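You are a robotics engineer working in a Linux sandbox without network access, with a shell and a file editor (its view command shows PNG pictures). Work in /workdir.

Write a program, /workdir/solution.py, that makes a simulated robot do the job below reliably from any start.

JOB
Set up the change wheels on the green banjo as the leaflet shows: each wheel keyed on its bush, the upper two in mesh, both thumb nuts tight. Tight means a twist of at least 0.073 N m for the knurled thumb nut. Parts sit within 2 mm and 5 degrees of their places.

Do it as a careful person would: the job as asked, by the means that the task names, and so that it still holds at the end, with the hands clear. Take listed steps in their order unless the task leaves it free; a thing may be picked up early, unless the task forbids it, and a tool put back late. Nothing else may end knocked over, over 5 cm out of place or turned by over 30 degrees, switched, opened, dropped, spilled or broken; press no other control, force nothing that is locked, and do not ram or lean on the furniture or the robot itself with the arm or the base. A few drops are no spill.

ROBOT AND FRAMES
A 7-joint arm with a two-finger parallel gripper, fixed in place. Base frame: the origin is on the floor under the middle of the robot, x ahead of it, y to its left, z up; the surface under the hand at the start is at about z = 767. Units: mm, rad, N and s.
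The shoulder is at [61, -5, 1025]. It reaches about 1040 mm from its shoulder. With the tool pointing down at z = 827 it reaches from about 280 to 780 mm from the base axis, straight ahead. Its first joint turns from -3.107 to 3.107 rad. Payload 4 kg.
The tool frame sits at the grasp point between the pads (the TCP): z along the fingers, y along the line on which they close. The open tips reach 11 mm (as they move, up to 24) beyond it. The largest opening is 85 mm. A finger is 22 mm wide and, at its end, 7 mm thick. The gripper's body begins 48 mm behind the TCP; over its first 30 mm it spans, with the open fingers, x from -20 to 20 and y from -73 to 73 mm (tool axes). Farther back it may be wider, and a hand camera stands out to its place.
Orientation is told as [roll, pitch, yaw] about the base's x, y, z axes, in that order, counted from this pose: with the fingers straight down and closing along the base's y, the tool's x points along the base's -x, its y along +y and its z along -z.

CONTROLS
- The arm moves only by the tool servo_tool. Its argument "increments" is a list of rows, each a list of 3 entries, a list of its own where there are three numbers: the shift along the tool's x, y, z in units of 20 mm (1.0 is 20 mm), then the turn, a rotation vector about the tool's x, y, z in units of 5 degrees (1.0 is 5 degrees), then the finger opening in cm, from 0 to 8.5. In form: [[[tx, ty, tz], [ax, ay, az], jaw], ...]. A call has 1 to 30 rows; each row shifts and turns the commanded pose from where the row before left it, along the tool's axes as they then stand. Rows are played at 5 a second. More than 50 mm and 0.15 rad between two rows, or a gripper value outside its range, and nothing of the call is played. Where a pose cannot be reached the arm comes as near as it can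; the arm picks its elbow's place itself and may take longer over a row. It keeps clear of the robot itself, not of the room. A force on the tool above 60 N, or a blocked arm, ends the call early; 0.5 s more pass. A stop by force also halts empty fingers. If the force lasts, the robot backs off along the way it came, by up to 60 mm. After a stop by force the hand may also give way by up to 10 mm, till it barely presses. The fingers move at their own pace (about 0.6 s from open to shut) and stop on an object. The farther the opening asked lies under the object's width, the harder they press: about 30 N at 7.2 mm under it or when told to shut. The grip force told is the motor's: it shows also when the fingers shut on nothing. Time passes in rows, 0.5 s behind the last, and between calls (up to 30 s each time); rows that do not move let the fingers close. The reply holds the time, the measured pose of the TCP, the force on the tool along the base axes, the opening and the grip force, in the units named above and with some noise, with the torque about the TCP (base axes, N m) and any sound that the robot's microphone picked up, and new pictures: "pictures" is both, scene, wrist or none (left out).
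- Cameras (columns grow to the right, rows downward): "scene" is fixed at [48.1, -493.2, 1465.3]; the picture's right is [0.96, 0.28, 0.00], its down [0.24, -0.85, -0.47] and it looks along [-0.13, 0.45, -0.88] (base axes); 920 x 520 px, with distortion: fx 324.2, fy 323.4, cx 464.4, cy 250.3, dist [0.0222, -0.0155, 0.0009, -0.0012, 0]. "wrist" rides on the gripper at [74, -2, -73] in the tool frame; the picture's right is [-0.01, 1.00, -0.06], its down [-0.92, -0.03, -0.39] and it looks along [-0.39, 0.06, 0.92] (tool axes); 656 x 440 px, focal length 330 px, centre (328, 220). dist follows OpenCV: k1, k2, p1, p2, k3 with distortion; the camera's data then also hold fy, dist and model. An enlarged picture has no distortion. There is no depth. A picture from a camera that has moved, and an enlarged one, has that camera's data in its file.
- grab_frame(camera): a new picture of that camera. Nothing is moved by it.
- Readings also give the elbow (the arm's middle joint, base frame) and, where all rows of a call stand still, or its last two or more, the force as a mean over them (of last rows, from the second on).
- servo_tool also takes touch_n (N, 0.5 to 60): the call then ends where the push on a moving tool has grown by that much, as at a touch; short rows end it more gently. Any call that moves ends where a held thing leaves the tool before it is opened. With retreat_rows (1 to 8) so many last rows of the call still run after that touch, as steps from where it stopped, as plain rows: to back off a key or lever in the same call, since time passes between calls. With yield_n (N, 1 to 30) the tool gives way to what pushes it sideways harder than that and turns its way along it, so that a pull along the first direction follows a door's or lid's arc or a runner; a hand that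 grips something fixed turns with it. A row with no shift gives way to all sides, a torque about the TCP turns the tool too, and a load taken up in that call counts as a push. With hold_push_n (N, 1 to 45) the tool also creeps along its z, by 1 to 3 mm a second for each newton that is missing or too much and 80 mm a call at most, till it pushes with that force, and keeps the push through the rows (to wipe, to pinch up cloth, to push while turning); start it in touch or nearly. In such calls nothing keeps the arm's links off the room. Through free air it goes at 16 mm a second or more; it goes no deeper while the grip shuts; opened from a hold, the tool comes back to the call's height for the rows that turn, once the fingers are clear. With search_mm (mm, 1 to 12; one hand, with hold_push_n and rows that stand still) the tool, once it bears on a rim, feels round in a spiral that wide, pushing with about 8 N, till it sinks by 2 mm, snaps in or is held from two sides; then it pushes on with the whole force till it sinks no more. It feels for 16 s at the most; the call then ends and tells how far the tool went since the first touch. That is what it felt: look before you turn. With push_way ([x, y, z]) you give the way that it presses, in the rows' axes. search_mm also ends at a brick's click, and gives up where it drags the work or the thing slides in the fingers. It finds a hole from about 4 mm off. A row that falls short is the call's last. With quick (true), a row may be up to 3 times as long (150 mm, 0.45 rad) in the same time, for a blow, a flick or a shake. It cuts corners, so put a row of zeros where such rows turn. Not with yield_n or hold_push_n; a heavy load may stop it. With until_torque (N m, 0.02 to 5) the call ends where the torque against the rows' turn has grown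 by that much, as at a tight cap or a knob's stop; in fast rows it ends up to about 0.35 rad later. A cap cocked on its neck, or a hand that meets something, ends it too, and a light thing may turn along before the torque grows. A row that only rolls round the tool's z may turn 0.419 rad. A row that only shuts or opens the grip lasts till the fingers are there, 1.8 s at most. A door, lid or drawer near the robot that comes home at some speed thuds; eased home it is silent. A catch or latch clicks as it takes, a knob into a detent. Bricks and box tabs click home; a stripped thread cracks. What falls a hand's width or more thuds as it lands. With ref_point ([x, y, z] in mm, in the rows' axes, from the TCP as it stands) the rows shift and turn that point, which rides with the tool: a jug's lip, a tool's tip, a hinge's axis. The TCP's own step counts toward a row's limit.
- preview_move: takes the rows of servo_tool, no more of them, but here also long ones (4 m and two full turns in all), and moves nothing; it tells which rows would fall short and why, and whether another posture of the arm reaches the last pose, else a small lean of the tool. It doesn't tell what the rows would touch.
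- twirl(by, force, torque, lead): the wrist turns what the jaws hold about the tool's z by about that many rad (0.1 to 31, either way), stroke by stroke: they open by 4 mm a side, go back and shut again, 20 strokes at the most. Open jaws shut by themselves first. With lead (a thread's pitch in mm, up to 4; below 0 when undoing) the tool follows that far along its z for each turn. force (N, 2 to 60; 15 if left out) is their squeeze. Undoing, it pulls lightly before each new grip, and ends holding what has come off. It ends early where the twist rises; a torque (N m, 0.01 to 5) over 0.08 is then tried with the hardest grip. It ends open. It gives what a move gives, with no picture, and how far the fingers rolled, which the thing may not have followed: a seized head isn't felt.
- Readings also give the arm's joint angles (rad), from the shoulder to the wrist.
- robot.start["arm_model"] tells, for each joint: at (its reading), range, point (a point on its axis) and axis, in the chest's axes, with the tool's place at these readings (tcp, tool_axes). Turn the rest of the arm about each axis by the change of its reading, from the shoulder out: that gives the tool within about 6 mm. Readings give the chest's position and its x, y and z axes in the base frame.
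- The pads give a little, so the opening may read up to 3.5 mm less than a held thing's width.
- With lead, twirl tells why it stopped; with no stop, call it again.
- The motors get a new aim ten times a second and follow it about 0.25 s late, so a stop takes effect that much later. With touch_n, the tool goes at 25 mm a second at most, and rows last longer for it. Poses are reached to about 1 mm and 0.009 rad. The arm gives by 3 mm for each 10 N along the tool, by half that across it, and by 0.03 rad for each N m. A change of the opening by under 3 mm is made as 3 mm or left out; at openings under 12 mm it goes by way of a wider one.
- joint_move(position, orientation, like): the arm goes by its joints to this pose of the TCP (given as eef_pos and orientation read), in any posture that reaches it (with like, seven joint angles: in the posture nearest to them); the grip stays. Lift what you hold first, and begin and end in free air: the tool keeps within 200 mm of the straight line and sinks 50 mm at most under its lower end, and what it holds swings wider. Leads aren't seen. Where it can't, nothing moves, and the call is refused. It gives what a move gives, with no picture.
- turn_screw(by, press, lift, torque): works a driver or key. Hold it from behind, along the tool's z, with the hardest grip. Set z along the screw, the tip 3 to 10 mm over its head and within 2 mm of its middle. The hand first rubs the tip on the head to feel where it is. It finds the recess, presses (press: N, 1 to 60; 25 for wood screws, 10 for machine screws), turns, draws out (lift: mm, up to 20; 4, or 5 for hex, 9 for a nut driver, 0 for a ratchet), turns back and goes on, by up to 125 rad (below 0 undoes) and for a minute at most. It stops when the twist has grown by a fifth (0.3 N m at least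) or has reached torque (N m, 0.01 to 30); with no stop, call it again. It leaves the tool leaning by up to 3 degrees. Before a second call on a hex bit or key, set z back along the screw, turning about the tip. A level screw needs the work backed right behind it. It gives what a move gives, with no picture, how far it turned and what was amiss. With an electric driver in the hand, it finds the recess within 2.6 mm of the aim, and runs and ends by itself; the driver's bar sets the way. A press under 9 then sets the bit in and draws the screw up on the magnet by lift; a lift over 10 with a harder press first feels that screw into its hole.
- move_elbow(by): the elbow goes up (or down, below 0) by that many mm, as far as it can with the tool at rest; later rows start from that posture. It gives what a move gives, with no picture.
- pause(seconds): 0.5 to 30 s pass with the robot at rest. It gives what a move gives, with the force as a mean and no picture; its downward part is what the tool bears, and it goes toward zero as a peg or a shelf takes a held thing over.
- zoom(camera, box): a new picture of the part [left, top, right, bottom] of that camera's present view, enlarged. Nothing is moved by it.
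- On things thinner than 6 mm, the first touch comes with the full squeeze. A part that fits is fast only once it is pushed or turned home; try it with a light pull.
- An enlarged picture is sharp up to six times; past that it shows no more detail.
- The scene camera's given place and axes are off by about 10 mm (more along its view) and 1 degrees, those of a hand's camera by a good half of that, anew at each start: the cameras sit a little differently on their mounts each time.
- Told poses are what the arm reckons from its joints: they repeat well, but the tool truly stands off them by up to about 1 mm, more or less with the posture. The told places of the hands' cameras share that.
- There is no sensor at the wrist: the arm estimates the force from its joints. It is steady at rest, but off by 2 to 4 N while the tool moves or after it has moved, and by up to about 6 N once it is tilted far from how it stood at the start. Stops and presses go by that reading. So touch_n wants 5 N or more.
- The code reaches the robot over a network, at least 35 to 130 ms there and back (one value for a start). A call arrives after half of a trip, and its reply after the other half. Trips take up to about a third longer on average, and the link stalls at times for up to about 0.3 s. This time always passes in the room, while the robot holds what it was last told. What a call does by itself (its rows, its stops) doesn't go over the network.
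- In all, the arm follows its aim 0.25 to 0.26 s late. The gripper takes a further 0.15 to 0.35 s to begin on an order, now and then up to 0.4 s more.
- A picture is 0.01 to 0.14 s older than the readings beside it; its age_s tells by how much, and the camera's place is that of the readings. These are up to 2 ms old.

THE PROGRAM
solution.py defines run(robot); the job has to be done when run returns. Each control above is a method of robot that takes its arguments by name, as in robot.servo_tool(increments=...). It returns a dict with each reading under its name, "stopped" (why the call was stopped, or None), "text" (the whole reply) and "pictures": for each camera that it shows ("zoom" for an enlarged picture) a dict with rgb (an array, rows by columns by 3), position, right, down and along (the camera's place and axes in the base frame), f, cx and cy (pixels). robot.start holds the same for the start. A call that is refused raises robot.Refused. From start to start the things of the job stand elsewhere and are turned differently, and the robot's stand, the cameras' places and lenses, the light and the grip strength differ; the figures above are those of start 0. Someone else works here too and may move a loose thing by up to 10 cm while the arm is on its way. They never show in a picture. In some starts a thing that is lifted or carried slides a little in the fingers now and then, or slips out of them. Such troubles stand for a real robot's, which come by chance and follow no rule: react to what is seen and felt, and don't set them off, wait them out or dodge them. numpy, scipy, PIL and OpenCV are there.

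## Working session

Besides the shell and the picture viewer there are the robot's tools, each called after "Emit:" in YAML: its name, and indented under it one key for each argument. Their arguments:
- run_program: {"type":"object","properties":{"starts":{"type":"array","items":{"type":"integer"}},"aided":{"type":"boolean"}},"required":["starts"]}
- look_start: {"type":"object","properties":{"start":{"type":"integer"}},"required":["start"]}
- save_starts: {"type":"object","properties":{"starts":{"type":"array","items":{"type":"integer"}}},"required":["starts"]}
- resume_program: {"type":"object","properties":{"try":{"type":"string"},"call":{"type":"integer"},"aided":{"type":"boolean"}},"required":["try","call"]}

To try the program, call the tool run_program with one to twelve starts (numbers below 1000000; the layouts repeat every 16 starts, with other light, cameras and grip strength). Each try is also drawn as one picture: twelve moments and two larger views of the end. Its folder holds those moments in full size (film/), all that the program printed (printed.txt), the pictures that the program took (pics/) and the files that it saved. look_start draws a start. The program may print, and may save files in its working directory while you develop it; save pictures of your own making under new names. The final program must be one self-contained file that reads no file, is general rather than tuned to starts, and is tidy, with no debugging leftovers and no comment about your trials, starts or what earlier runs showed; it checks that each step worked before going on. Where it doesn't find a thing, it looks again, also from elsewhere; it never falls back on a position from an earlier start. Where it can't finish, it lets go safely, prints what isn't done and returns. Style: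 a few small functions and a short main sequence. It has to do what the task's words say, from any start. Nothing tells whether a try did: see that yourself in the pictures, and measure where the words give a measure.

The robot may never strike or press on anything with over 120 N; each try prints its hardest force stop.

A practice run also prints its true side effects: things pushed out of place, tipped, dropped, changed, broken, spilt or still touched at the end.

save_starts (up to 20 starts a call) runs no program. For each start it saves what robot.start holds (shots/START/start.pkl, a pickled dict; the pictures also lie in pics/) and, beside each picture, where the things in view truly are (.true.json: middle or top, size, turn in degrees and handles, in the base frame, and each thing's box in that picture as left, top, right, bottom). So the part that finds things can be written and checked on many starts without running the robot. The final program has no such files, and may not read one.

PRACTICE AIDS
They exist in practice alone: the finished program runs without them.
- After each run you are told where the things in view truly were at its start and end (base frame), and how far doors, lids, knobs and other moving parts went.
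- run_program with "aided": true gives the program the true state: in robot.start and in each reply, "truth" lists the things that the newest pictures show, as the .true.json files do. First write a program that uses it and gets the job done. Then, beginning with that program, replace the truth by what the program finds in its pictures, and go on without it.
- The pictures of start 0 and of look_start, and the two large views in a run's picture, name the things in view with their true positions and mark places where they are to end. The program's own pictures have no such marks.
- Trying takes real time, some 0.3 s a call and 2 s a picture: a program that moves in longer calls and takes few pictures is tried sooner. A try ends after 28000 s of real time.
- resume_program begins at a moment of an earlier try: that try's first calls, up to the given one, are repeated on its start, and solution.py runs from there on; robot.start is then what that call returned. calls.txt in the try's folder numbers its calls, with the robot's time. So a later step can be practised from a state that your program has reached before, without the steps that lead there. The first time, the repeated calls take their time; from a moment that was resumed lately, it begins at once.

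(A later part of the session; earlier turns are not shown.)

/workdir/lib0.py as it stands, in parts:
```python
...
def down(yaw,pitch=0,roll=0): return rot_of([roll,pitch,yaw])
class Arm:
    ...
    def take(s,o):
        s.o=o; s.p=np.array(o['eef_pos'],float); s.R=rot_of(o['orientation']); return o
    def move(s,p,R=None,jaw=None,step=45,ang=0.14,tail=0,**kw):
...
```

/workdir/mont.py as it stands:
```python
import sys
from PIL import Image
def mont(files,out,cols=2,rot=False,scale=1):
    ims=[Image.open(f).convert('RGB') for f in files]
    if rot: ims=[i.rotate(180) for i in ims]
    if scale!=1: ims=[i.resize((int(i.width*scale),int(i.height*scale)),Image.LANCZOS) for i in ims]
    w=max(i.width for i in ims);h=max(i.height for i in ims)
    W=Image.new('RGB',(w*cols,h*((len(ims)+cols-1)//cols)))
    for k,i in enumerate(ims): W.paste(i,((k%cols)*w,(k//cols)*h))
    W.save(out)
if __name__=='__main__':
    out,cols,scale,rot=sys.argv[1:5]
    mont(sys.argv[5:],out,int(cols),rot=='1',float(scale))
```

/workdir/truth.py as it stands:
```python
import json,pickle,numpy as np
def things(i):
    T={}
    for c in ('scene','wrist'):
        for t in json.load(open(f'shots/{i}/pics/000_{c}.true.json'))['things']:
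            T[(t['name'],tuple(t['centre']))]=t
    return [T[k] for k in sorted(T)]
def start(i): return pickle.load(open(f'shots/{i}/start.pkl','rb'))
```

View /workdir/my/a.png

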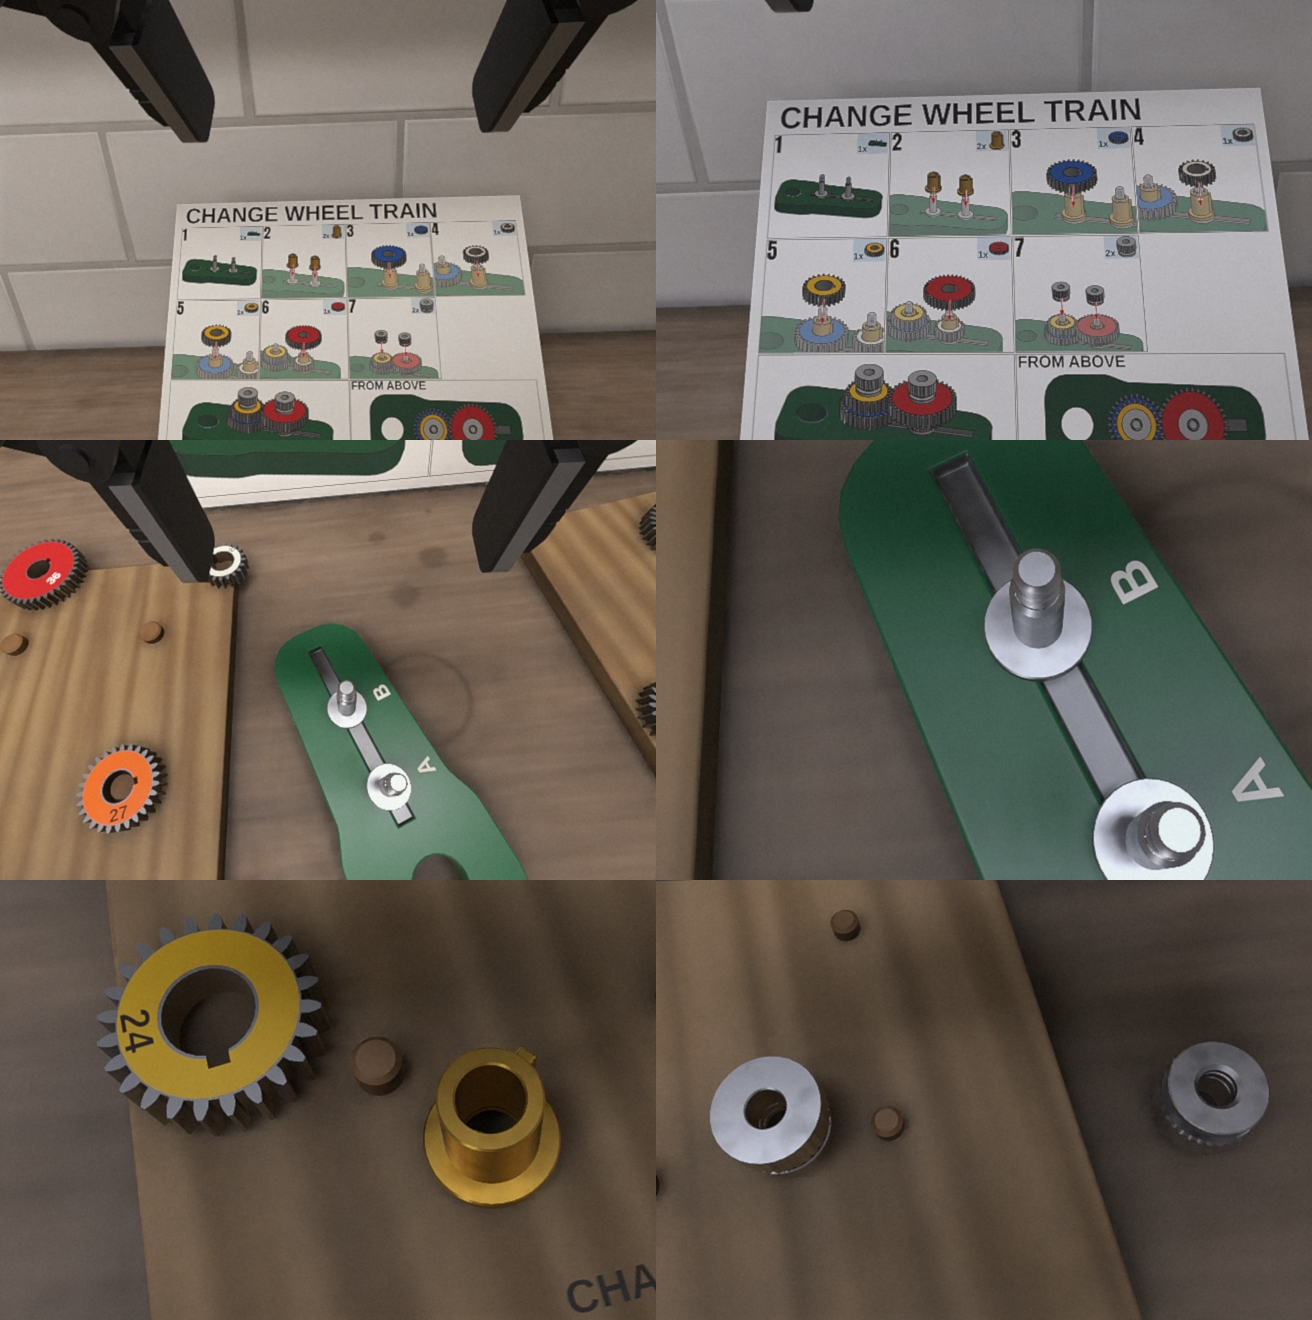

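```bash
cd /workdir; cat >> lib0.py <<'E'
def proj(c,P):
    d=np.asarray(P,float)-c['position']; z=d@c['along']
    return np.stack([c['cx']+c['f']*(d@c['right'])/z,c['cy']+c['f']*(d@c['down'])/z],-1)
def zoom_at(robot,P,mm,name=None):
    c=robot.grab_frame(camera='wrist')['pictures']['wrist']
    u,v=proj(c,P); h=mm*c['f']/((np.array(P)-c['position'])@c['along'])/2; w=h*656/440
    u=np.clip(u,w,656-w); v=np.clip(v,h,440-h)
    o=robot.zoom(camera='wrist',box=[int(u-w),int(v-h),int(u+w),int(v+h)])
    if name: pickle.dump(o,open(name+'.pkl','wb')); cv2.imwrite(name+'.png',o['pictures']['zoom']['rgb'][...,::-1])
    return o
E
cat lib0.py > solution.py; cat >> solution.py <<'E'
def run(robot):
    a=Arm(robot)
    o=a.move([660,20,1080],down(0.0,-0.7)); print(o['text'])
    zoom_at(robot,[894,0,900],100,'leaf7')
    zoom_at(robot,[894,180,900],100,'leaf5')
    zoom_at(robot,[830,140,810],140,'leaf8')
    a.move([560,85,900],down(0.0,-0.5))
    o=a.move([575,95,860],down(-0.5,-0.8)); print(o['text'])
    zoom_at(robot,[592,97,805],50,'studs')
    a.move([550,-135,900],down(0,-0.8))
    o=a.move([550,-135,845],down(0,-0.85)); print(o['text'])
    zoom_at(robot,[570,-135,791],36,'bush')
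    o=a.move([590,-203,845],down(0,-0.85)); print(o['text'])
    zoom_at(robot,[611,-203,787],36,'nut')
    o=a.move([600,-305,835],down(0,-0.85)); print(o['text'])
    zoom_at(robot,[619,-305,775],36,'nut2')
E
```

```text
(no output)
```

Emit:
run_program:
  starts: [0]
  aided: true

```text
start 0: the program ran to its end; ended at 13 s after 21 calls; force stops 0; side effects: none; picture: runs/003_start0/film.png
truly, at the start (base frame, mm): gear banjo middle [567.0, 85.0, 796.0], turned 26.0 degrees; keyed bush middle [703.0, -272.0, 779.0], turned -142.0 degrees; keyed bush middle [570.0, -135.0, 791.0], turned -37.0 degrees; thirty tooth wheel middle [500.0, 313.0, 784.0], turned 10.0 degrees; twenty-four tooth wheel middle [592.0, -85.0, 784.0], turned -163.0 degrees; twenty tooth wheel middle [705.0, 186.0, 784.0], turned 58.0 degrees; thirty-six tooth wheel middle [704.0, 324.0, 784.0], turned -30.0 degrees; knurled thumb nut middle [611.0, -203.0, 787.0], turned 1.0 degrees; knurled thumb nut middle [619.0, -305.0, 775.0], turned -48.0 degrees; bush and nut board middle [652.0, -156.0, 777.0], turned -76.0 degrees; thirty-three tooth wheel middle [721.0, -139.0, 784.0], turned -70.0 degrees; change wheel train leaflet middle [894.0, 34.0, 914.0], turned -87.0 degrees; twenty-seven tooth wheel middle [554.0, 223.0, 784.0], turned -72.0 degrees
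truly, at the end (base frame, mm): keyed bush middle [703.0, -272.0, 779.0], turned -142.0 degrees; twenty tooth wheel middle [705.0, 186.0, 784.0], turned 58.0 degrees; thirty-six tooth wheel middle [704.0, 324.0, 784.0], turned -30.0 degrees; knurled thumb nut middle [611.0, -203.0, 787.0], turned 1.0 degrees; knurled thumb nut middle [619.0, -305.0, 775.0], turned -48.0 degrees; bush and nut board middle [652.0, -156.0, 777.0], turned -76.0 degrees; thirty-three tooth wheel middle [721.0, -139.0, 784.0], turned -70.0 degrees; change wheel train leaflet middle [894.0, 34.0, 914.0], turned -87.0 degrees
t: 2.0
eef_pos: [660.0, 20.7, 1079.8]
orientation: [-0.004, -0.704, 0.002]
ft_force: [-1.7, 2.0, 0.5]
ft_torque: [-0.44, -0.22, -0.07]
width: 85.1
finger_force: 0.0
joint angles: [0.576, 0.291, 0.689, 1.705, -0.398, 0.527, -2.843]
elbow: [168.0, 61.9, 1427.0]
joints allow a turn about the tool's z of: [0.698, -6.283]
chest position: [0.1, 0.1, 1024.8]
chest axes: [[1.0, 0.0, 0.0], [0.0, 1.0, 0.0], [0.0, 0.0, 1.0]]
t: 6.1
eef_pos: [575.4, 96.0, 859.5]
orientation: [0.002, -0.799, -0.501]
ft_force: [-2.4, 1.1, -1.2]
ft_torque: [-0.17, -0.63, 0.22]
width: 85.1
finger_force: 0.1
joint angles: [1.281, 0.935, 1.122, 2.11, -1.347, 0.126, -2.916]
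elbow: [167.0, 324.9, 1269.9]
joints allow a turn about the tool's z of: [1.745, -6.283]
chest position: [0.1, 0.1, 1024.8]
chest axes: [[1.0, 0.0001, 0.0], [-0.0001, 1.0, 0.0], [0.0, 0.0, 1.0]]
t: 10.4
eef_pos: [550.1, -134.9, 844.6]
orientation: [0.005, -0.848, 0.0]
ft_force: [-1.9, 2.2, -0.7]
ft_torque: [-0.35, -0.49, -0.06]
width: 85.1
finger_force: 0.1
joint angles: [-0.885, 0.733, -0.539, 2.358, 0.164, -0.614, -2.707]
elbow: [232.0, -220.0, 1339.9]
joints allow a turn about the tool's z of: [2.443, -6.283]
chest position: [0.1, 0.1, 1024.8]
chest axes: [[1.0, 0.0, 0.0], [0.0, 1.0, 0.0], [0.0, 0.0, 1.0]]
t: 11.9
eef_pos: [590.6, -203.6, 844.9]
orientation: [0.002, -0.848, 0.002]
ft_force: [-1.4, 2.3, -1.5]
ft_torque: [-0.33, -0.5, 0.1]
width: 85.1
finger_force: 0.1
joint angles: [-1.049, 0.81, -0.635, 2.131, 0.237, -0.382, -2.651]
elbow: [204.9, -264.9, 1317.0]
joints allow a turn about the tool's z of: [2.618, -6.283]
chest position: [0.1, 0.1, 1024.8]
chest axes: [[1.0, 0.0, 0.0], [0.0, 1.0, 0.0], [0.0, 0.0, 1.0]]
t: 13.2
eef_pos: [599.6, -305.3, 834.4]
orientation: [0.002, -0.846, 0.002]
ft_force: [-3.0, 3.7, -1.8]
ft_torque: [-0.42, -0.38, -0.47]
width: 85.1
finger_force: 0.0
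joint angles: [-1.279, 0.97, -0.777, 1.885, 0.394, -0.122, -2.585]
elbow: [151.9, -332.0, 1266.0]
joints allow a turn about the tool's z of: [2.967, -6.283]
chest position: [0.1, 0.1, 1024.8]
chest axes: [[1.0, 0.0, 0.0], [0.0, 1.0, 0.0], [0.0, 0.0, 1.0]]
```

```bash
cd /workdir; R=$(ls -d runs/* | tail -1); ls $R; python3 mont.py my/a.png 2 1 1 $R/leaf7.png $R/leaf8.png $R/studs.png $R/bush.png $R/nut.png $R/nut2.png
```

```text
bush.pkl
bush.png
calls.txt
film
film.png
leaf5.pkl
leaf5.png
leaf7.pkl
leaf7.png
leaf8.pkl
leaf8.png
nut.pkl
nut.png
nut2.pkl
nut2.png
pics
printed.txt
solution.py
studs.pkl
studs.png
```

View /workdir/my/a.png

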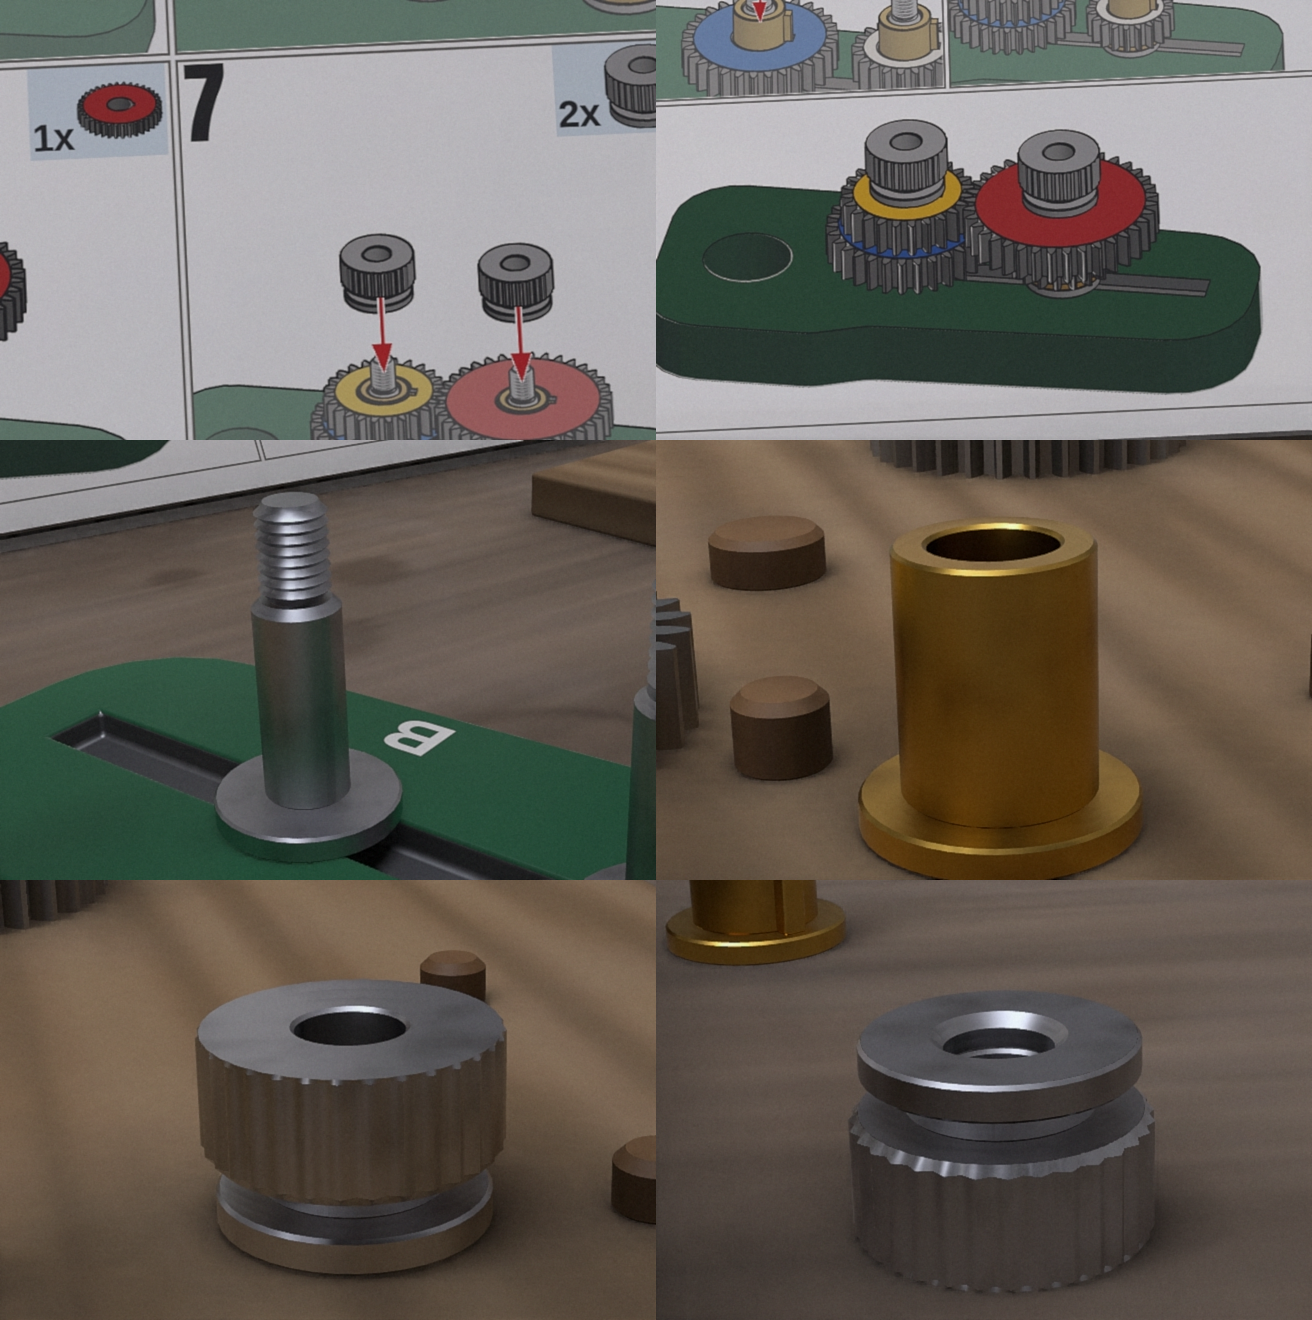

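Emit:
save_starts:
  starts: [16,17,18,19,20,21,22,23,24,25,26,27,28,29,30,31,32,33,34,35]

```text
shots/16: start.pkl, pics/000_scene.true.json, pics/000_wrist.true.json
shots/17: start.pkl, pics/000_scene.true.json, pics/000_wrist.true.json
shots/18: start.pkl, pics/000_scene.true.json, pics/000_wrist.true.json
shots/19: start.pkl, pics/000_scene.true.json, pics/000_wrist.true.json
shots/20: start.pkl, pics/000_scene.true.json, pics/000_wrist.true.json
shots/21: start.pkl, pics/000_scene.true.json, pics/000_wrist.true.json
shots/22: start.pkl, pics/000_scene.true.json, pics/000_wrist.true.json
shots/23: start.pkl, pics/000_scene.true.json, pics/000_wrist.true.json
shots/24: start.pkl, pics/000_scene.true.json, pics/000_wrist.true.json
shots/25: start.pkl, pics/000_scene.true.json, pics/000_wrist.true.json
shots/26: start.pkl, pics/000_scene.true.json, pics/000_wrist.true.json
shots/27: start.pkl, pics/000_scene.true.json, pics/000_wrist.true.json
shots/28: start.pkl, pics/000_scene.true.json, pics/000_wrist.true.json
shots/29: start.pkl, pics/000_scene.true.json, pics/000_wrist.true.json
shots/30: start.pkl, pics/000_scene.true.json, pics/000_wrist.true.json
shots/31: start.pkl, pics/000_scene.true.json, pics/000_wrist.true.json
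shots/32: start.pkl, pics/000_scene.true.json, pics/000_wrist.true.json
shots/33: start.pkl, pics/000_scene.true.json, pics/000_wrist.true.json
shots/34: start.pkl, pics/000_scene.true.json, pics/000_wrist.true.json
shots/35: start.pkl, pics/000_scene.true.json, pics/000_wrist.true.json
```

Emit:
save_starts:
  starts: [36,37,38,39,40,41,42,43,44,45,46,47,48,49,50,51,52,53,54,55]

```text
shots/36: start.pkl, pics/000_scene.true.json, pics/000_wrist.true.json
shots/37: start.pkl, pics/000_scene.true.json, pics/000_wrist.true.json
shots/38: start.pkl, pics/000_scene.true.json, pics/000_wrist.true.json
shots/39: start.pkl, pics/000_scene.true.json, pics/000_wrist.true.json
shots/40: start.pkl, pics/000_scene.true.json, pics/000_wrist.true.json
shots/41: start.pkl, pics/000_scene.true.json, pics/000_wrist.true.json
shots/42: start.pkl, pics/000_scene.true.json, pics/000_wrist.true.json
shots/43: start.pkl, pics/000_scene.true.json, pics/000_wrist.true.json
shots/44: start.pkl, pics/000_scene.true.json, pics/000_wrist.true.json
shots/45: start.pkl, pics/000_scene.true.json, pics/000_wrist.true.json
shots/46: start.pkl, pics/000_scene.true.json, pics/000_wrist.true.json
shots/47: start.pkl, pics/000_scene.true.json, pics/000_wrist.true.json
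shots/48: start.pkl, pics/000_scene.true.json, pics/000_wrist.true.json
shots/49: start.pkl, pics/000_scene.true.json, pics/000_wrist.true.json
shots/50: start.pkl, pics/000_scene.true.json, pics/000_wrist.true.json
shots/51: start.pkl, pics/000_scene.true.json, pics/000_wrist.true.json
shots/52: start.pkl, pics/000_scene.true.json, pics/000_wrist.true.json
shots/53: start.pkl, pics/000_scene.true.json, pics/000_wrist.true.json
shots/54: start.pkl, pics/000_scene.true.json, pics/000_wrist.true.json
shots/55: start.pkl, pics/000_scene.true.json, pics/000_wrist.true.json
```

```bash
cd /workdir; python3 -c "
from truth import *
for i in sorted(range(56),key=lambda i:(i%16,i)):
    T=things(i); s=start(i)
    b=[t for t in T if 'banjo' in t['name']]
    l=[t for t in T if 'leaflet' in t['name']]
    f=lambda t:([int(x) for x in t['centre']],[int(x) for x in t['size']],int(t['yaw']))
    print(i%16,i,*[f(x) for x in b],*[f(x) for x in l],[(t['name'][:12],t['tilt']) for t in T if t['tilt']],len(T))
"
```

```text
0 0 ([567, 85, 796], [182, 79, 58], 26) ([894, 34, 914], [466, 210, 294], -87) [('knurled thum', 180)] 13
0 16 ([567, 85, 796], [182, 79, 58], 26) [('knurled thum', 180)] 12
0 32 ([567, 85, 796], [182, 79, 58], 26) [('knurled thum', 90)] 12
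0 48 ([567, 85, 796], [182, 79, 58], 26) [('knurled thum', 180)] 13
1 1 ([543, 146, 717], [170, 73, 54], 14) [] 11
1 17 ([543, 146, 717], [170, 73, 54], 14) [] 12
1 33 ([543, 146, 717], [170, 73, 54], 14) ([870, 83, 815], [414, 200, 250], -83) [] 12
1 49 ([543, 146, 717], [170, 73, 54], 14) [] 11
2 2 ([526, -356, 725], [168, 73, 53], 134) [('thirty-six t', 22)] 11
2 18 ([526, -356, 725], [168, 73, 53], 134) [('thirty-six t', 22)] 11
2 34 ([526, -356, 725], [168, 73, 53], 134) ([776, -470, 826], [413, 190, 256], -131) [('thirty-six t', 22)] 14
2 50 ([526, -356, 725], [168, 73, 53], 134) [('thirty-six t', 22)] 11
3 3 ([543, 107, 724], [165, 71, 53], -176) [] 11
3 19 ([543, 107, 724], [165, 71, 53], -176) [] 11
3 35 ([543, 107, 724], [165, 71, 53], -176) ([828, 111, 825], [412, 195, 255], -83) [] 14
3 51 ([543, 107, 724], [165, 71, 53], -176) [] 11
4 4 ([487, -483, 705], [164, 71, 52], -37) [('thirty tooth', 22)] 12
4 20 ([487, -483, 705], [164, 71, 52], -37) [('thirty tooth', 22)] 10
4 36 ([487, -483, 705], [164, 71, 52], -37) [('thirty tooth', 22)] 11
4 52 ([487, -483, 705], [164, 71, 52], -37) [('thirty tooth', 22)] 11
5 5 ([550, -100, 801], [186, 80, 59], -6) [] 12
5 21 ([550, -100, 801], [186, 80, 59], -6) [] 12
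5 37 ([550, -100, 801], [186, 80, 59], -6) ([857, -157, 906], [414, 218, 269], -93) [] 12
5 53 ([550, -100, 801], [186, 80, 59], -6) [] 11
6 6 ([397, -508, 712], [169, 73, 54], -59) [] 11
6 22 ([397, -508, 712], [169, 73, 54], -59) ([624, -653, 819], [435, 179, 268], -138) [] 12
6 38 ([397, -508, 712], [169, 73, 54], -59) [] 13
6 54 ([397, -508, 712], [169, 73, 54], -59) [] 9
7 7 ([461, -407, 818], [185, 80, 59], 127) [('knurled thum', 90)] 9
7 23 ([461, -407, 818], [185, 80, 59], 127) [('knurled thum', 90)] 12
7 39 ([461, -407, 818], [185, 80, 59], 127) [('knurled thum', 90)] 11
7 55 ([461, -407, 818], [185, 80, 59], 127) [('knurled thum', 90)] 10
8 8 ([524, -88, 742], [168, 73, 54], 4) ([829, -124, 850], [420, 196, 270], -98) [] 14
8 24 ([524, -88, 742], [168, 73, 54], 4) [] 11
8 40 ([524, -88, 742], [168, 73, 54], 4) ([829, -124, 850], [420, 196, 270], -98) [] 14
9 9 ([540, 70, 731], [172, 74, 55], 10) [('thirty tooth', 21)] 10
9 25 ([540, 70, 731], [172, 74, 55], 10) [('thirty tooth', 20)] 11
9 41 ([540, 70, 731], [172, 74, 55], 10) [('thirty tooth', 20)] 11
10 10 ([472, -398, 802], [183, 79, 58], -157) [] 11
10 26 ([472, -398, 802], [183, 79, 58], -157) [] 11
10 42 ([472, -398, 802], [183, 79, 58], -157) [] 11
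11 11 ([451, -446, 735], [169, 73, 54], -25) [] 10
11 27 ([451, -446, 735], [169, 73, 54], -25) [] 9
11 43 ([451, -446, 735], [169, 73, 54], -25) [] 11
12 12 ([444, -271, 686], [169, 73, 54], -12) [] 11
12 28 ([444, -271, 686], [169, 73, 54], -12) ([714, -472, 782], [424, 183, 246], -133) [] 14
12 44 ([444, -271, 686], [169, 73, 54], -12) ([714, -472, 782], [424, 183, 246], -133) [] 14
13 13 ([328, -445, 677], [163, 71, 52], -5) ([523, -627, 776], [375, 193, 250], -129) [] 13
13 29 ([328, -446, 677], [163, 71, 52], -5) [] 11
13 45 ([328, -445, 677], [163, 71, 52], -5) [] 11
14 14 ([475, -329, 681], [163, 71, 52], -95) [] 11
14 30 ([475, -329, 681], [163, 71, 52], -95) ([674, -514, 778], [402, 183, 245], -131) [] 14
14 46 ([475, -329, 681], [163, 71, 52], -95) ([674, -514, 778], [402, 183, 245], -131) [] 13
15 15 ([537, 112, 714], [166, 72, 53], 178) ([834, 54, 805], [400, 182, 236], -88) [] 14
15 31 ([537, 112, 714], [166, 72, 53], 178) [] 11
15 47 ([537, 112, 714], [166, 72, 53], 178) [] 11
```

```bash
cd /workdir; python3 -c "
from truth import *
short={'keyed bush':'B','knurled thumb nut':'N','thirty tooth wheel':'30','thirty-six tooth wheel':'36','twenty tooth wheel':'20','twenty-four tooth wheel':'24'}
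for L in range(16):
  for i in (range(L,56,16) if L in(0,7) else [max(range(L,56,16),key=lambda i:len(things(i)))]):
    T=things(i); b=[t for t in T if 'banjo' in t['name']][0]
    print(L,i,' '.join('%s(%d,%d,%d|%d,%d)'%(short[t['name']],*t['centre'][:2],t['foot_top_z'][0]-b['foot_top_z'][0],t['yaw'],t['tilt']) for t in T if t['name'] in short))
"
```

```text
0 0 B(570,-135,12|-37,0) B(703,-272,0|-142,0) N(611,-203,12|1,0) N(619,-305,0|-48,180) 30(500,313,12|10,0) 36(704,324,12|-30,0) 20(705,186,12|58,0) 24(592,-85,12|-163,0)
0 16 B(570,-135,12|-37,0) B(703,-272,0|-142,0) N(611,-203,12|1,0) N(620,-304,0|-46,180) 30(500,313,12|10,0) 36(704,324,12|-30,0) 20(705,186,12|58,0) 24(592,-85,12|-163,0)
0 32 B(570,-135,12|-37,0) B(703,-272,0|-142,0) N(611,-203,12|1,0) N(615,-285,-5|12,90) 30(500,313,12|10,0) 36(704,324,12|-30,0) 20(705,186,12|58,0) 24(592,-85,12|-163,0)
0 48 B(570,-135,12|-37,0) B(703,-272,0|-142,0) N(611,-203,12|1,0) N(620,-303,0|-46,180) 30(500,313,12|10,0) 36(704,324,12|-30,0) 20(705,186,12|58,0) 24(592,-85,12|-163,0)
1 17 B(547,-104,12|-93,0) B(550,-31,12|57,0) N(565,-156,12|95,0) N(728,-4,12|-179,0) 30(562,405,12|167,0) 36(636,401,12|83,0) 20(622,329,12|24,0) 24(625,-115,12|-122,0)
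2 34 B(375,-451,12|-74,0) B(382,-524,12|45,0) N(295,-563,0|-66,0) N(523,-477,0|-69,0) 30(639,-99,12|136,0) 36(704,-95,-1|54,22) 20(702,-226,12|137,0) 24(448,-437,12|-151,0)
3 35 B(521,11,11|33,0) B(681,-8,11|-40,0) N(495,-106,11|120,0) N(667,-126,11|101,0) 30(501,381,11|40,0) 36(627,383,11|-180,0) 20(588,369,11|-170,0) 24(567,-96,11|-84,0)
4 4 B(273,-736,12|143,0) B(419,-605,0|-92,0) N(261,-675,12|175,0) N(289,-597,12|-175,0) 30(639,-245,-3|108,22) 36(682,-315,12|-175,0) 20(573,-297,12|136,0) 24(379,-594,12|-126,0)
5 5 B(528,-390,12|-127,0) B(666,-362,12|-65,0) N(626,-382,12|-82,0) N(640,-415,0|64,0) 30(653,233,12|-154,0) 36(721,178,12|159,0) 20(682,43,12|-130,0) 24(653,-185,12|135,0)
6 38 B(113,-682,11|-132,0) B(205,-706,11|-37,0) N(213,-744,11|-127,0) N(225,-580,11|154,0) 30(510,-354,11|-53,0) 36(630,-374,11|10,0) 20(501,-457,11|-33,0) 24(150,-618,11|79,0)
7 7 B(266,-490,12|-146,0) B(326,-534,12|-83,0) N(226,-709,0|138,90) N(436,-586,12|83,0) 30(645,-321,12|-65,0) 36(731,-236,12|-123,0) 20(670,-411,12|-69,0) 24(373,-557,12|73,0)
7 23 B(266,-490,12|-146,0) B(326,-534,12|-83,0) N(225,-710,0|138,90) N(436,-586,12|83,0) 30(645,-321,12|-65,0) 36(731,-236,12|-123,0) 20(670,-411,12|-69,0) 24(373,-557,12|73,0)
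7 39 B(266,-490,12|-146,0) B(326,-534,12|-83,0) N(224,-712,0|138,90) N(436,-586,12|83,0) 30(645,-321,12|-65,0) 36(731,-236,12|-123,0) 20(670,-411,12|-69,0) 24(373,-557,12|73,0)
7 55 B(266,-491,12|-146,0) B(326,-534,12|-83,0) N(225,-711,0|139,90) N(436,-586,12|83,0) 30(645,-321,12|-65,0) 36(731,-236,12|-123,0) 20(670,-411,12|-69,0) 24(373,-557,12|73,0)
8 8 B(493,-399,11|147,0) B(502,-437,11|-157,0) N(528,-335,11|59,0) N(624,-257,11|-117,0) 30(504,118,11|-5,0) 36(630,159,11|-41,0) 20(655,-4,11|129,0) 24(534,-260,11|73,0)
9 25 B(508,-130,12|-163,0) B(541,-265,12|-72,0) N(620,-281,12|-51,0) N(646,-108,12|-54,0) 30(592,355,-1|-177,20) 36(669,324,12|166,0) 20(524,262,12|159,0) 24(582,-124,12|47,0)
10 10 B(235,-590,12|-16,0) B(438,-557,12|62,0) N(284,-670,12|62,0) N(455,-592,12|110,0) 30(672,-137,12|-147,0) 36(758,-202,12|-45,0) 20(715,-320,12|-48,0) 24(269,-535,12|-13,0)
11 43 B(303,-529,12|31,0) B(330,-501,12|-129,0) N(337,-604,12|144,0) N(471,-595,12|-14,0) 30(666,-272,12|-179,0) 36(754,-310,12|-141,0) 20(673,-398,12|175,0) 24(402,-551,12|68,0)
12 28 B(297,-428,12|-58,0) B(364,-549,12|146,0) N(295,-540,12|135,0) N(396,-360,0|15,0) 30(606,-65,12|-151,0) 36(669,-217,12|-107,0) 20(594,-190,12|110,0) 24(360,-461,12|-35,0)
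13 13 B(174,-538,11|77,0) B(229,-623,11|-33,0) N(146,-639,11|37,0) N(204,-719,0|124,0) 30(470,-172,11|94,0) 36(601,-278,11|-108,0) 20(497,-334,11|73,0) 24(279,-554,11|-72,0)
14 30 B(326,-531,12|-66,0) B(350,-503,12|113,0) N(325,-593,12|89,0) N(486,-513,12|-37,0) 30(609,-131,12|127,0) 36(704,-213,12|5,0) 20(617,-233,12|-158,0) 24(451,-487,12|176,0)
15 15 B(513,-77,12|-174,0) B(547,1,0|19,0) N(600,-76,12|-124,0) N(672,7,12|142,0) 30(534,390,12|66,0) 36(640,380,12|-2,0) 20(478,372,12|-114,0) 24(633,-2,12|178,0)
```

```bash
cd /workdir; cat > kin.py <<'E'
import numpy as np
from scipy.spatial.transform import Rotation as Rot
from scipy.optimize import least_squares
from truth import *
from lib0 import *
s0=start(0); M=s0['arm_model']; chest=np.array(s0['chest position'])
def fk(q):
    p=np.array(M['tcp']); R=np.array(M['tool_axes']).T
    for i in range(6,-1,-1):
        r=Rot.from_rotvec(np.array(M['axis'][i])*(q[i]-M['at'][i])).as_matrix()
        c=np.array(M['point'][i]); p=c+r@(p-c); R=r@R
    return p+chest,R
def ik(p,R,q0,w=1.):
    def f(q):
        a,b=fk(q); return np.r_[a-p,200*Rot.from_matrix(b@R.T).as_rotvec(),w*q[2]]
    r=least_squares(f,q0); return r.x,r.cost
if __name__=='__main__':
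    np.set_printoptions(precision=2,suppress=True)
    for p in ([550,0,800],[400,0,700],[780,0,700],[800,0,810],[350,0,700]):
        print(p,*ik(np.array(p,float),down(0),[0,.6,0,1.4,0,1.1,-1.5]))
    for i in range(0,32): s=start(i); print(i,s['joint angles'],s['eef_pos'])
E
python3 kin.py | head -24
cat lib0.py > solution.py; cat >> solution.py <<'E'
def run(robot):
    a=Arm(robot)
    np.set_printoptions(precision=2,suppress=True,linewidth=200)
    def st(tag,T):
        print(tag,a.o['t'],a.p-T,np.round(np.array(a.o['orientation'])*1000),a.o['ft_force'],a.o['width'],a.o['stopped'])
    for T in (np.array([420.,0,860]),np.array([420.,-30,830]),np.array([421.,-30,830]),np.array([421.,-30.4,830]),np.array([421.,-30.4,820])):
        a.move(T,down(0)); st('moved',T)
        a.take(robot.pause(seconds=1)); st(' pause',T)
        a.take(robot.pause(seconds=2)); st(' pause',T)
        for k in range(3):
            a.move(a.cp+(T-a.p)); st(' corr',T)
    print(robot.preview_move(increments=[[[0,0,0],[0,0,20],8.5],[[-20,0,0],[0,0,0],8.5]]))
    for jaw in (8.5,6.5,5.0,3.5,2.0,0):
        a.move([420,-30,800],down(0),jaw=jaw,tail=4)
        o=a.move([420,-30,765],step=2,touch_n=6); st('touch %.1f'%jaw,np.array([420,-30,767]))
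        a.take(robot.pause(seconds=1)); st(' pause',np.array([420,-30,767]))
        a.move([420,-30,800],down(0)); st(' up',np.array([420,-30,800]))
    print(o['text'])
    robot.grab_frame(camera='wrist')
    o=a.take(robot.joint_move(position=[550,0,950],orientation=[0,0,0],like=[0,.6,0,1.4,0,1.1,-1.57])); print(o['text'])
    robot.zoom(camera='scene',box=[700,140,920,330])
E
```

```text
[550, 0, 800] [-0.    0.72 -0.    1.68 -0.    0.74 -3.14] 1.1658700290038263e-26
[400, 0, 700] [-0.    0.79 -0.    2.22 -0.    0.13 -3.14] 2.775811599987034e-26
[780, 0, 700] [-0.    1.42  0.    0.41 -0.    1.32 -3.14] 1.7005376652708364e-25
[800, 0, 810] [-0.    1.44 -0.    0.    0.    1.67 -3.14] 17.620279528527476
[350, 0, 700] [-0.    0.78  0.    2.38  0.   -0.02 -3.14] 5.667660238355242e-26
0 [0.119, 0.504, 0.721, 1.401, -0.332, 1.358, -2.531] [521.6, -153.3, 1013.7]
1 [-0.36, 0.421, -1.059, 1.587, 0.38, 1.354, 2.396] [436.7, 144.7, 1036.7]
2 [-1.229, 0.346, 0.019, 1.585, -0.007, 1.211, -1.895] [202.4, -412.8, 1000.5]
3 [-0.133, 0.471, 0.6, 1.304, -0.262, 1.443, -2.428] [491.6, -231.9, 1047.2]
4 [-1.234, 0.489, 0.005, 1.63, -0.002, 1.023, -1.902] [213.7, -439.8, 923.4]
5 [-0.672, 0.426, -1.108, 1.576, 0.386, 1.381, 2.667] [458.7, 34.7, 1044.1]
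6 [-1.494, 0.419, 0.005, 1.618, 0.0, 1.107, -1.637] [93.8, -450.2, 958.6]
7 [-1.145, 0.08, 0.031, 1.497, -0.002, 1.564, -1.965] [196.6, -320.9, 1132.6]
8 [0.03, 0.518, 0.721, 1.429, -0.344, 1.321, -2.433] [507.3, -194.5, 999.1]
9 [-0.846, 0.3, 0.012, 1.639, -0.007, 1.203, -2.281] [335.8, -313.8, 1004.3]
10 [0.335, 0.37, 0.798, 1.592, -0.271, 1.295, -2.637] [478.1, -95.3, 1018.6]
11 [-1.522, 0.396, 0.012, 1.564, -0.005, 1.183, -1.607] [79.4, -452.8, 984.7]
12 [-0.77, 0.756, -1.353, 1.531, 0.74, 1.449, 2.527] [509.9, -20.3, 992.5]
13 [-0.461, 0.663, 0.283, 1.424, -0.195, 1.08, -2.361] [492.6, -311.4, 897.1]
14 [-1.424, 0.536, -0.021, 1.466, 0.012, 1.138, -1.74] [140.9, -493.5, 945.1]
15 [-0.443, 0.71, -0.99, 1.51, 0.614, 1.258, 2.512] [540.1, 55.7, 943.9]
16 [0.173, 0.209, 0.422, 1.433, -0.086, 1.517, -2.896] [455.8, -60.0, 1108.8]
17 [-0.365, 0.34, -0.918, 1.714, 0.286, 1.227, 2.519] [421.9, 123.0, 1009.6]
18 [2.206, -0.895, 1.321, 1.662, 0.867, 1.707, 2.279] [459.1, -15.8, 1030.7]
```

Emit:
run_program:
  starts: [0]

```text
start 0: the program ran to its end; ended at 81 s after 58 calls; force stops 0; side effects: none; picture: runs/006_start0/film.png
truly, at the start (base frame, mm): gear banjo middle [567.0, 85.0, 796.0], turned 26.0 degrees; keyed bush middle [703.0, -272.0, 779.0], turned -142.0 degrees; keyed bush middle [570.0, -135.0, 791.0], turned -37.0 degrees; thirty tooth wheel middle [500.0, 313.0, 784.0], turned 10.0 degrees; twenty-four tooth wheel middle [592.0, -85.0, 784.0], turned -163.0 degrees; twenty tooth wheel middle [705.0, 186.0, 784.0], turned 58.0 degrees; thirty-six tooth wheel middle [704.0, 324.0, 784.0], turned -30.0 degrees; knurled thumb nut middle [611.0, -203.0, 787.0], turned 1.0 degrees; knurled thumb nut middle [619.0,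 -305.0, 775.0], turned -48.0 degrees; bush and nut board middle [652.0, -156.0, 777.0], turned -76.0 degrees; thirty-three tooth wheel middle [721.0, -139.0, 784.0], turned -70.0 degrees; change wheel train leaflet middle [894.0, 34.0, 914.0], turned -87.0 degrees; twenty-seven tooth wheel middle [554.0, 223.0, 784.0], turned -72.0 degrees
truly, at the end (base frame, mm): gear banjo middle [567.0, 85.0, 796.0], turned 26.0 degrees; keyed bush middle [703.0, -272.0, 779.0], turned -142.0 degrees; keyed bush middle [570.0, -135.0, 791.0], turned -37.0 degrees; thirty tooth wheel middle [500.0, 313.0, 784.0], turned 10.0 degrees; twenty-four tooth wheel middle [592.0, -85.0, 784.0], turned -163.0 degrees; twenty tooth wheel middle [705.0, 186.0, 784.0], turned 58.0 degrees; thirty-six tooth wheel middle [704.0, 324.0, 784.0], turned -30.0 degrees; knurled thumb nut middle [611.0, -203.0, 787.0], turned 1.0 degrees; knurled thumb nut middle [619.0, -305.0, 775.0], turned -48.0 degrees; bush and nut board middle [652.0, -156.0, 777.0], turned -76.0 degrees; thirty-three tooth wheel middle [721.0, -139.0, 784.0], turned -70.0 degrees; twenty-seven tooth wheel middle [554.0, 223.0, 784.0], turned -72.0 degrees; change wheel board middle [597.0, 276.0, 776.0], turned -86.0 degrees; change wheel train leaflet middle [894.0, 34.0, 914.0], turned -87.0 degrees
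line, as far along as the tool got
 pause 51.8 [ 0.5  0.8 17.5] [ 0. -2.  0.] [0.2, 1.2, 1.4] 65.2 None
 up 52.6 [-0.1 -0.4 -0.1] [ 0. -4.  0.] [-1.0, 1.4, 0.7] 65.2 None
touch 5.0 56.8 [ 0.  -0.3 20.9] [ 0. -2.  0.] [-1.4, 2.6, 1.5] 50.4 stopped in row 8: the force on the tool changed by as much as was asked; the commanded pose now lies on the row's line, as far along as the tool got
 pause 58.6 [-0.1 -0.2 20.9] [ 0. -2.  0.] [-1.6, 2.6, 1.3] 50.4 None
 up 59.4 [-0.6 -0.4 -0.4] [-2.  7.  0.] [-1.1, 0.5, -0.2] 50.1 None
touch 3.5 63.3 [ 0.3 -0.5 23.2] [-2.  7.  0.] [-0.8, 1.1, 0.6] 35.3 stopped in row 7: the force on the tool changed by as much as was asked; the commanded pose now lies on the row's line, as far along as the tool got
 pause 64.9 [ 0.3 -0.4 23.2] [-2.  7.  0.] [-0.8, 1.2, 0.5] 35.3 None
 up 65.7 [-1.   0.9 -0.5] [ 2. -3.  0.] [-1.7, 1.2, -1.0] 35.3 None
touch 2.0 69.4 [-1.   0.8 24.1] [ 0. -2.  0.] [-1.3, 1.3, 1.0] 20.4 stopped in row 7: the force on the tool changed by as much as was asked; the commanded pose now lies on the row's line, as far along as the tool got
 pause 71.0 [-0.8  1.  24.1] [ 0. -2.  0.] [-1.2, 1.5, 0.8] 20.4 None
 up 71.7 [ 0.3 -0.3  0. ] [ 2. -3.  0.] [-1.5, 0.8, 1.8] 20.4 None
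touch 0.0 75.8 [ 0.5 -0.4 23.9] [ 2. -2.  0.] [0.7, 0.7, 2.3] 0.0 stopped in row 8: the force on the tool changed by as much as was asked; the commanded pose now lies on the row's line, as far along as the tool got
 pause 77.5 [ 0.5 -0.4 23.9] [ 2. -3.  0.] [0.7, 0.8, 1.6] 0.0 None
 up 78.2 [-0.7  0.1  0. ] [ 2. -3.  0.] [-0.6, 1.2, -0.8] 0.0 None
t: 75.8
eef_pos: [420.5, -30.4, 790.9]
orientation: [0.002, -0.002, 0.0]
ft_force: [0.7, 0.7, 2.3]
ft_torque: [-0.13, -0.07, 0.07]
width: 0.0
finger_force: 22.4
joint angles: [0.3, 0.599, 0.536, 2.142, -0.59, 0.546, -2.466]
elbow: [291.0, 65.0, 1371.0]
joints allow a turn about the tool's z of: [1.222, -6.283]
chest position: [0.1, 0.1, 1024.8]
chest axes: [[1.0, 0.0, 0.0], [0.0, 1.0, 0.0], [0.0, 0.0, 1.0]]
stopped in row 8: the force on the tool changed by as much as was asked; the commanded pose now lies on the row's line, as far along as the tool got
t: 81.2
eef_pos: [550.0, 0.5, 949.6]
orientation: [0.004, 0.004, -0.002]
ft_force: [0.1, 0.3, -1.2]
ft_torque: [0.06, -0.26, 0.01]
width: 0.0
finger_force: 22.4
joint angles: [0.607, 0.688, 1.068, 1.52, -0.616, 1.306, -2.611]
elbow: [287.9, 148.0, 1346.0]
chest position: [0.1, 0.1, 1024.8]
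chest axes: [[1.0, 0.0, 0.0], [0.0, 1.0, 0.0], [0.0, 0.0, 1.0]]
```

```bash
cd /workdir; head -36 runs/006_start0/printed.txt | cut -c1-420
```

```text
moved 1.9 [-0.1  0.  -0.3] [-2.  0.  0.] [-0.2, -0.4, 0.1] 85.1 None
 pause 3.5 [ 0.3 -0.2  0. ] [0. 0. 0.] [-0.3, -0.5, -0.1] 85.1 None
 pause 6.1 [ 0.3 -0.2  0. ] [0. 0. 0.] [-0.3, -0.5, 0.0] 85.1 None
 corr 6.9 [-0.1  0.8  0.1] [0. 0. 0.] [-0.4, 0.7, 0.5] 85.1 None
 corr 7.7 [ 0.3 -0.1  0.2] [ 0. -2.  0.] [-0.5, 0.8, -0.2] 85.1 None
 corr 8.4 [ 0.2 -0.1  0.1] [0. 0. 0.] [-0.5, 0.8, -0.2] 85.1 None
moved 9.2 [ 0.7  1.  -0.2] [2. 0. 1.] [0.9, 0.1, 0.6] 85.1 None
 pause 10.8 [-0.1  0.  -0.1] [0. 0. 0.] [1.0, 0.4, 1.5] 85.1 None
 pause 13.4 [0. 0. 0.] [0. 0. 0.] [1.1, 0.3, 1.4] 85.1 None
 corr 14.2 [0. 0. 0.] [0. 0. 0.] [1.0, 0.4, 1.5] 85.1 None
 corr 15.0 [0. 0. 0.] [0. 0. 0.] [1.1, 0.3, 1.5] 85.1 None
 corr 15.8 [0. 0. 0.] [0. 0. 0.] [1.0, 0.3, 1.5] 85.1 None
moved 16.6 [0.1 0.7 0. ] [0. 0. 0.] [-1.3, 0.5, 0.5] 85.1 None
 pause 18.1 [0.  0.7 0. ] [0. 0. 0.] [-1.3, 0.4, 0.4] 85.1 None
 pause 20.7 [0.  0.7 0. ] [0. 0. 0.] [-1.3, 0.5, 0.5] 85.1 None
 corr 21.5 [ 0.5 -0.3 -0.1] [ 0. -2.  0.] [-2.3, 0.1, 1.9] 85.1 None
 corr 22.3 [ 0.4 -0.3 -0.2] [0. 0. 0.] [-2.3, 0.1, 1.9] 85.1 None
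 corr 23.1 [-1.   0.4 -0.2] [0. 0. 0.] [-0.9, 1.1, 1.0] 85.1 None
moved 23.9 [0.5 0.3 0.1] [0. 0. 0.] [-1.1, 1.9, 1.1] 85.1 None
 pause 25.5 [0.4 0.4 0. ] [0. 0. 0.] [-1.1, 2.0, 1.1] 85.1 None
 pause 28.1 [0.4 0.4 0. ] [0. 0. 0.] [-1.1, 1.9, 1.1] 85.1 None
 corr 28.8 [0.4 0.4 0. ] [0. 0. 0.] [-1.2, 1.8, 1.1] 85.1 None
 corr 29.6 [-0.8 -0.3 -0.1] [0. 0. 0.] [-2.0, 2.2, -0.1] 85.1 None
 corr 30.6 [0.4 0.2 0.1] [0. 0. 0.] [-2.4, 1.0, 0.6] 85.1 None
moved 31.4 [-0.3 -0.4  0.3] [0. 0. 0.] [-1.2, 1.8, 0.6] 85.1 None
 pause 33.0 [ 0.  -0.3 -0.4] [0. 0. 0.] [0.3, 1.1, 0.7] 85.1 None
 pause 35.6 [ 0.  -0.3 -0.4] [0. 0. 0.] [0.2, 1.2, 0.7] 85.1 None
 corr 36.4 [0.8 1.3 0.8] [0. 0. 0.] [-0.4, 2.3, 0.5] 85.1 None
 corr 37.2 [-0.3 -0.7 -0.7] [0. 0. 0.] [0.4, 0.3, -0.1] 85.1 None
 corr 38.0 [-0.5  0.2  0.5] [0. 0. 0.] [-0.6, -0.4, -0.1] 85.1 None
{'stopped': None, 'text': 'would fall short: row 1, 2 (row 1: joint 6, 7 at its end (1 is at the shoulder); short by 2.0 mm and 0.314 rad; another posture of the arm reaches the last pose)', 'would fall short': 'row 1, 2 (row 1: joint 6, 7 at its end (1 is at the shoulder); short by 2.0 mm and 0.314 rad; another posture of the arm reaches the last pose)', 'pictures': {}}
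touch 8.5 43.1 [ 0.1 -0.3 10.7] [0. 0. 0.] [0.6, 0.3, 1.3] 85.1 stopped in row 15: the force on the tool changed by as much as was asked; the commanded pose now lies on the row's line, as far along as the tool got
 pause 44.7 [ 0.2 -0.2 10.7] [0. 0. 0.] [0.8, 0.4, 0.7] 85.1 None
 up 45.5 [0.5 0.7 0.3] [ 0. -2.  1.] [-0.8, 1.9, -1.8] 85.1 None
touch 6.5 50.2 [ 0.4  0.8 17.5] [ 0. -2.  0.] [0.3, 1.2, 1.9] 65.2 stopped in row 11: the force on the tool changed by as much as was asked; the commanded pose now lies on the row's line, as far along as the tool got
 pause 51.8 [ 0.5  0.8 17.5] [ 0. -2.  0.] [0.2, 1.2, 1.4] 65.2 None
```

```bash
cd /workdir; cat lib0.py > solution.py; cat >> solution.py <<'E'
def run(robot):
    a=Arm(robot)
    np.set_printoptions(precision=2,suppress=True,linewidth=200)
    D=[]
    def rec(tag,o):
        for k,c in o['pictures'].items(): D.append(dict(c,tag=tag,kind=k,p=a.p,R=a.R,q=a.o['joint angles']))
    def go(p,yaw):
        n=int(abs(yaw-a.yaw)/2)+1; p0=a.cp.copy(); y0=a.yaw
        for k in range(1,n+1): a.move(p0+(np.array(p)-p0)*k/n,down(y0+(yaw-y0)*k/n),tail=3*(k==n))
        a.yaw=yaw
    a.yaw=0
    T=dict(bush=([570,-135,797],34),nut=([611,-203,790],36),w24=([592,-85,787],48),nut2=([619,-305,778],36),studA=([562,83,806],52),studB=([604,103,806],52),w30=([500,313,787],58),w20=([705,186,787],42),w36=([704,324,787],68))
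    for i,(k,(P,mm)) in enumerate(T.items()):
        az=np.arctan2(P[1],P[0]-60)
        ys=[0.4,1.7,3.1,4.5,5.8] if P[0]<650 else [0.3,1.4]
        for y in (ys if i%2==0 else ys[::-1]):
            y+=az
            go([P[0]+(25 if P[0]<650 else 0)*np.cos(y),P[1]+(25 if P[0]<650 else 0)*np.sin(y),P[2]+55],y)
            rec(k,robot.grab_frame(camera='wrist'))
            rec(k,zoom_at(robot,P,mm))
            print(k,round(y-az,2),a.o['joint angles'],a.o['stopped'])
    rec('start',robot.start)
    pickle.dump(D,open('D.pkl','wb'))
E
```

```text
(no output)
```

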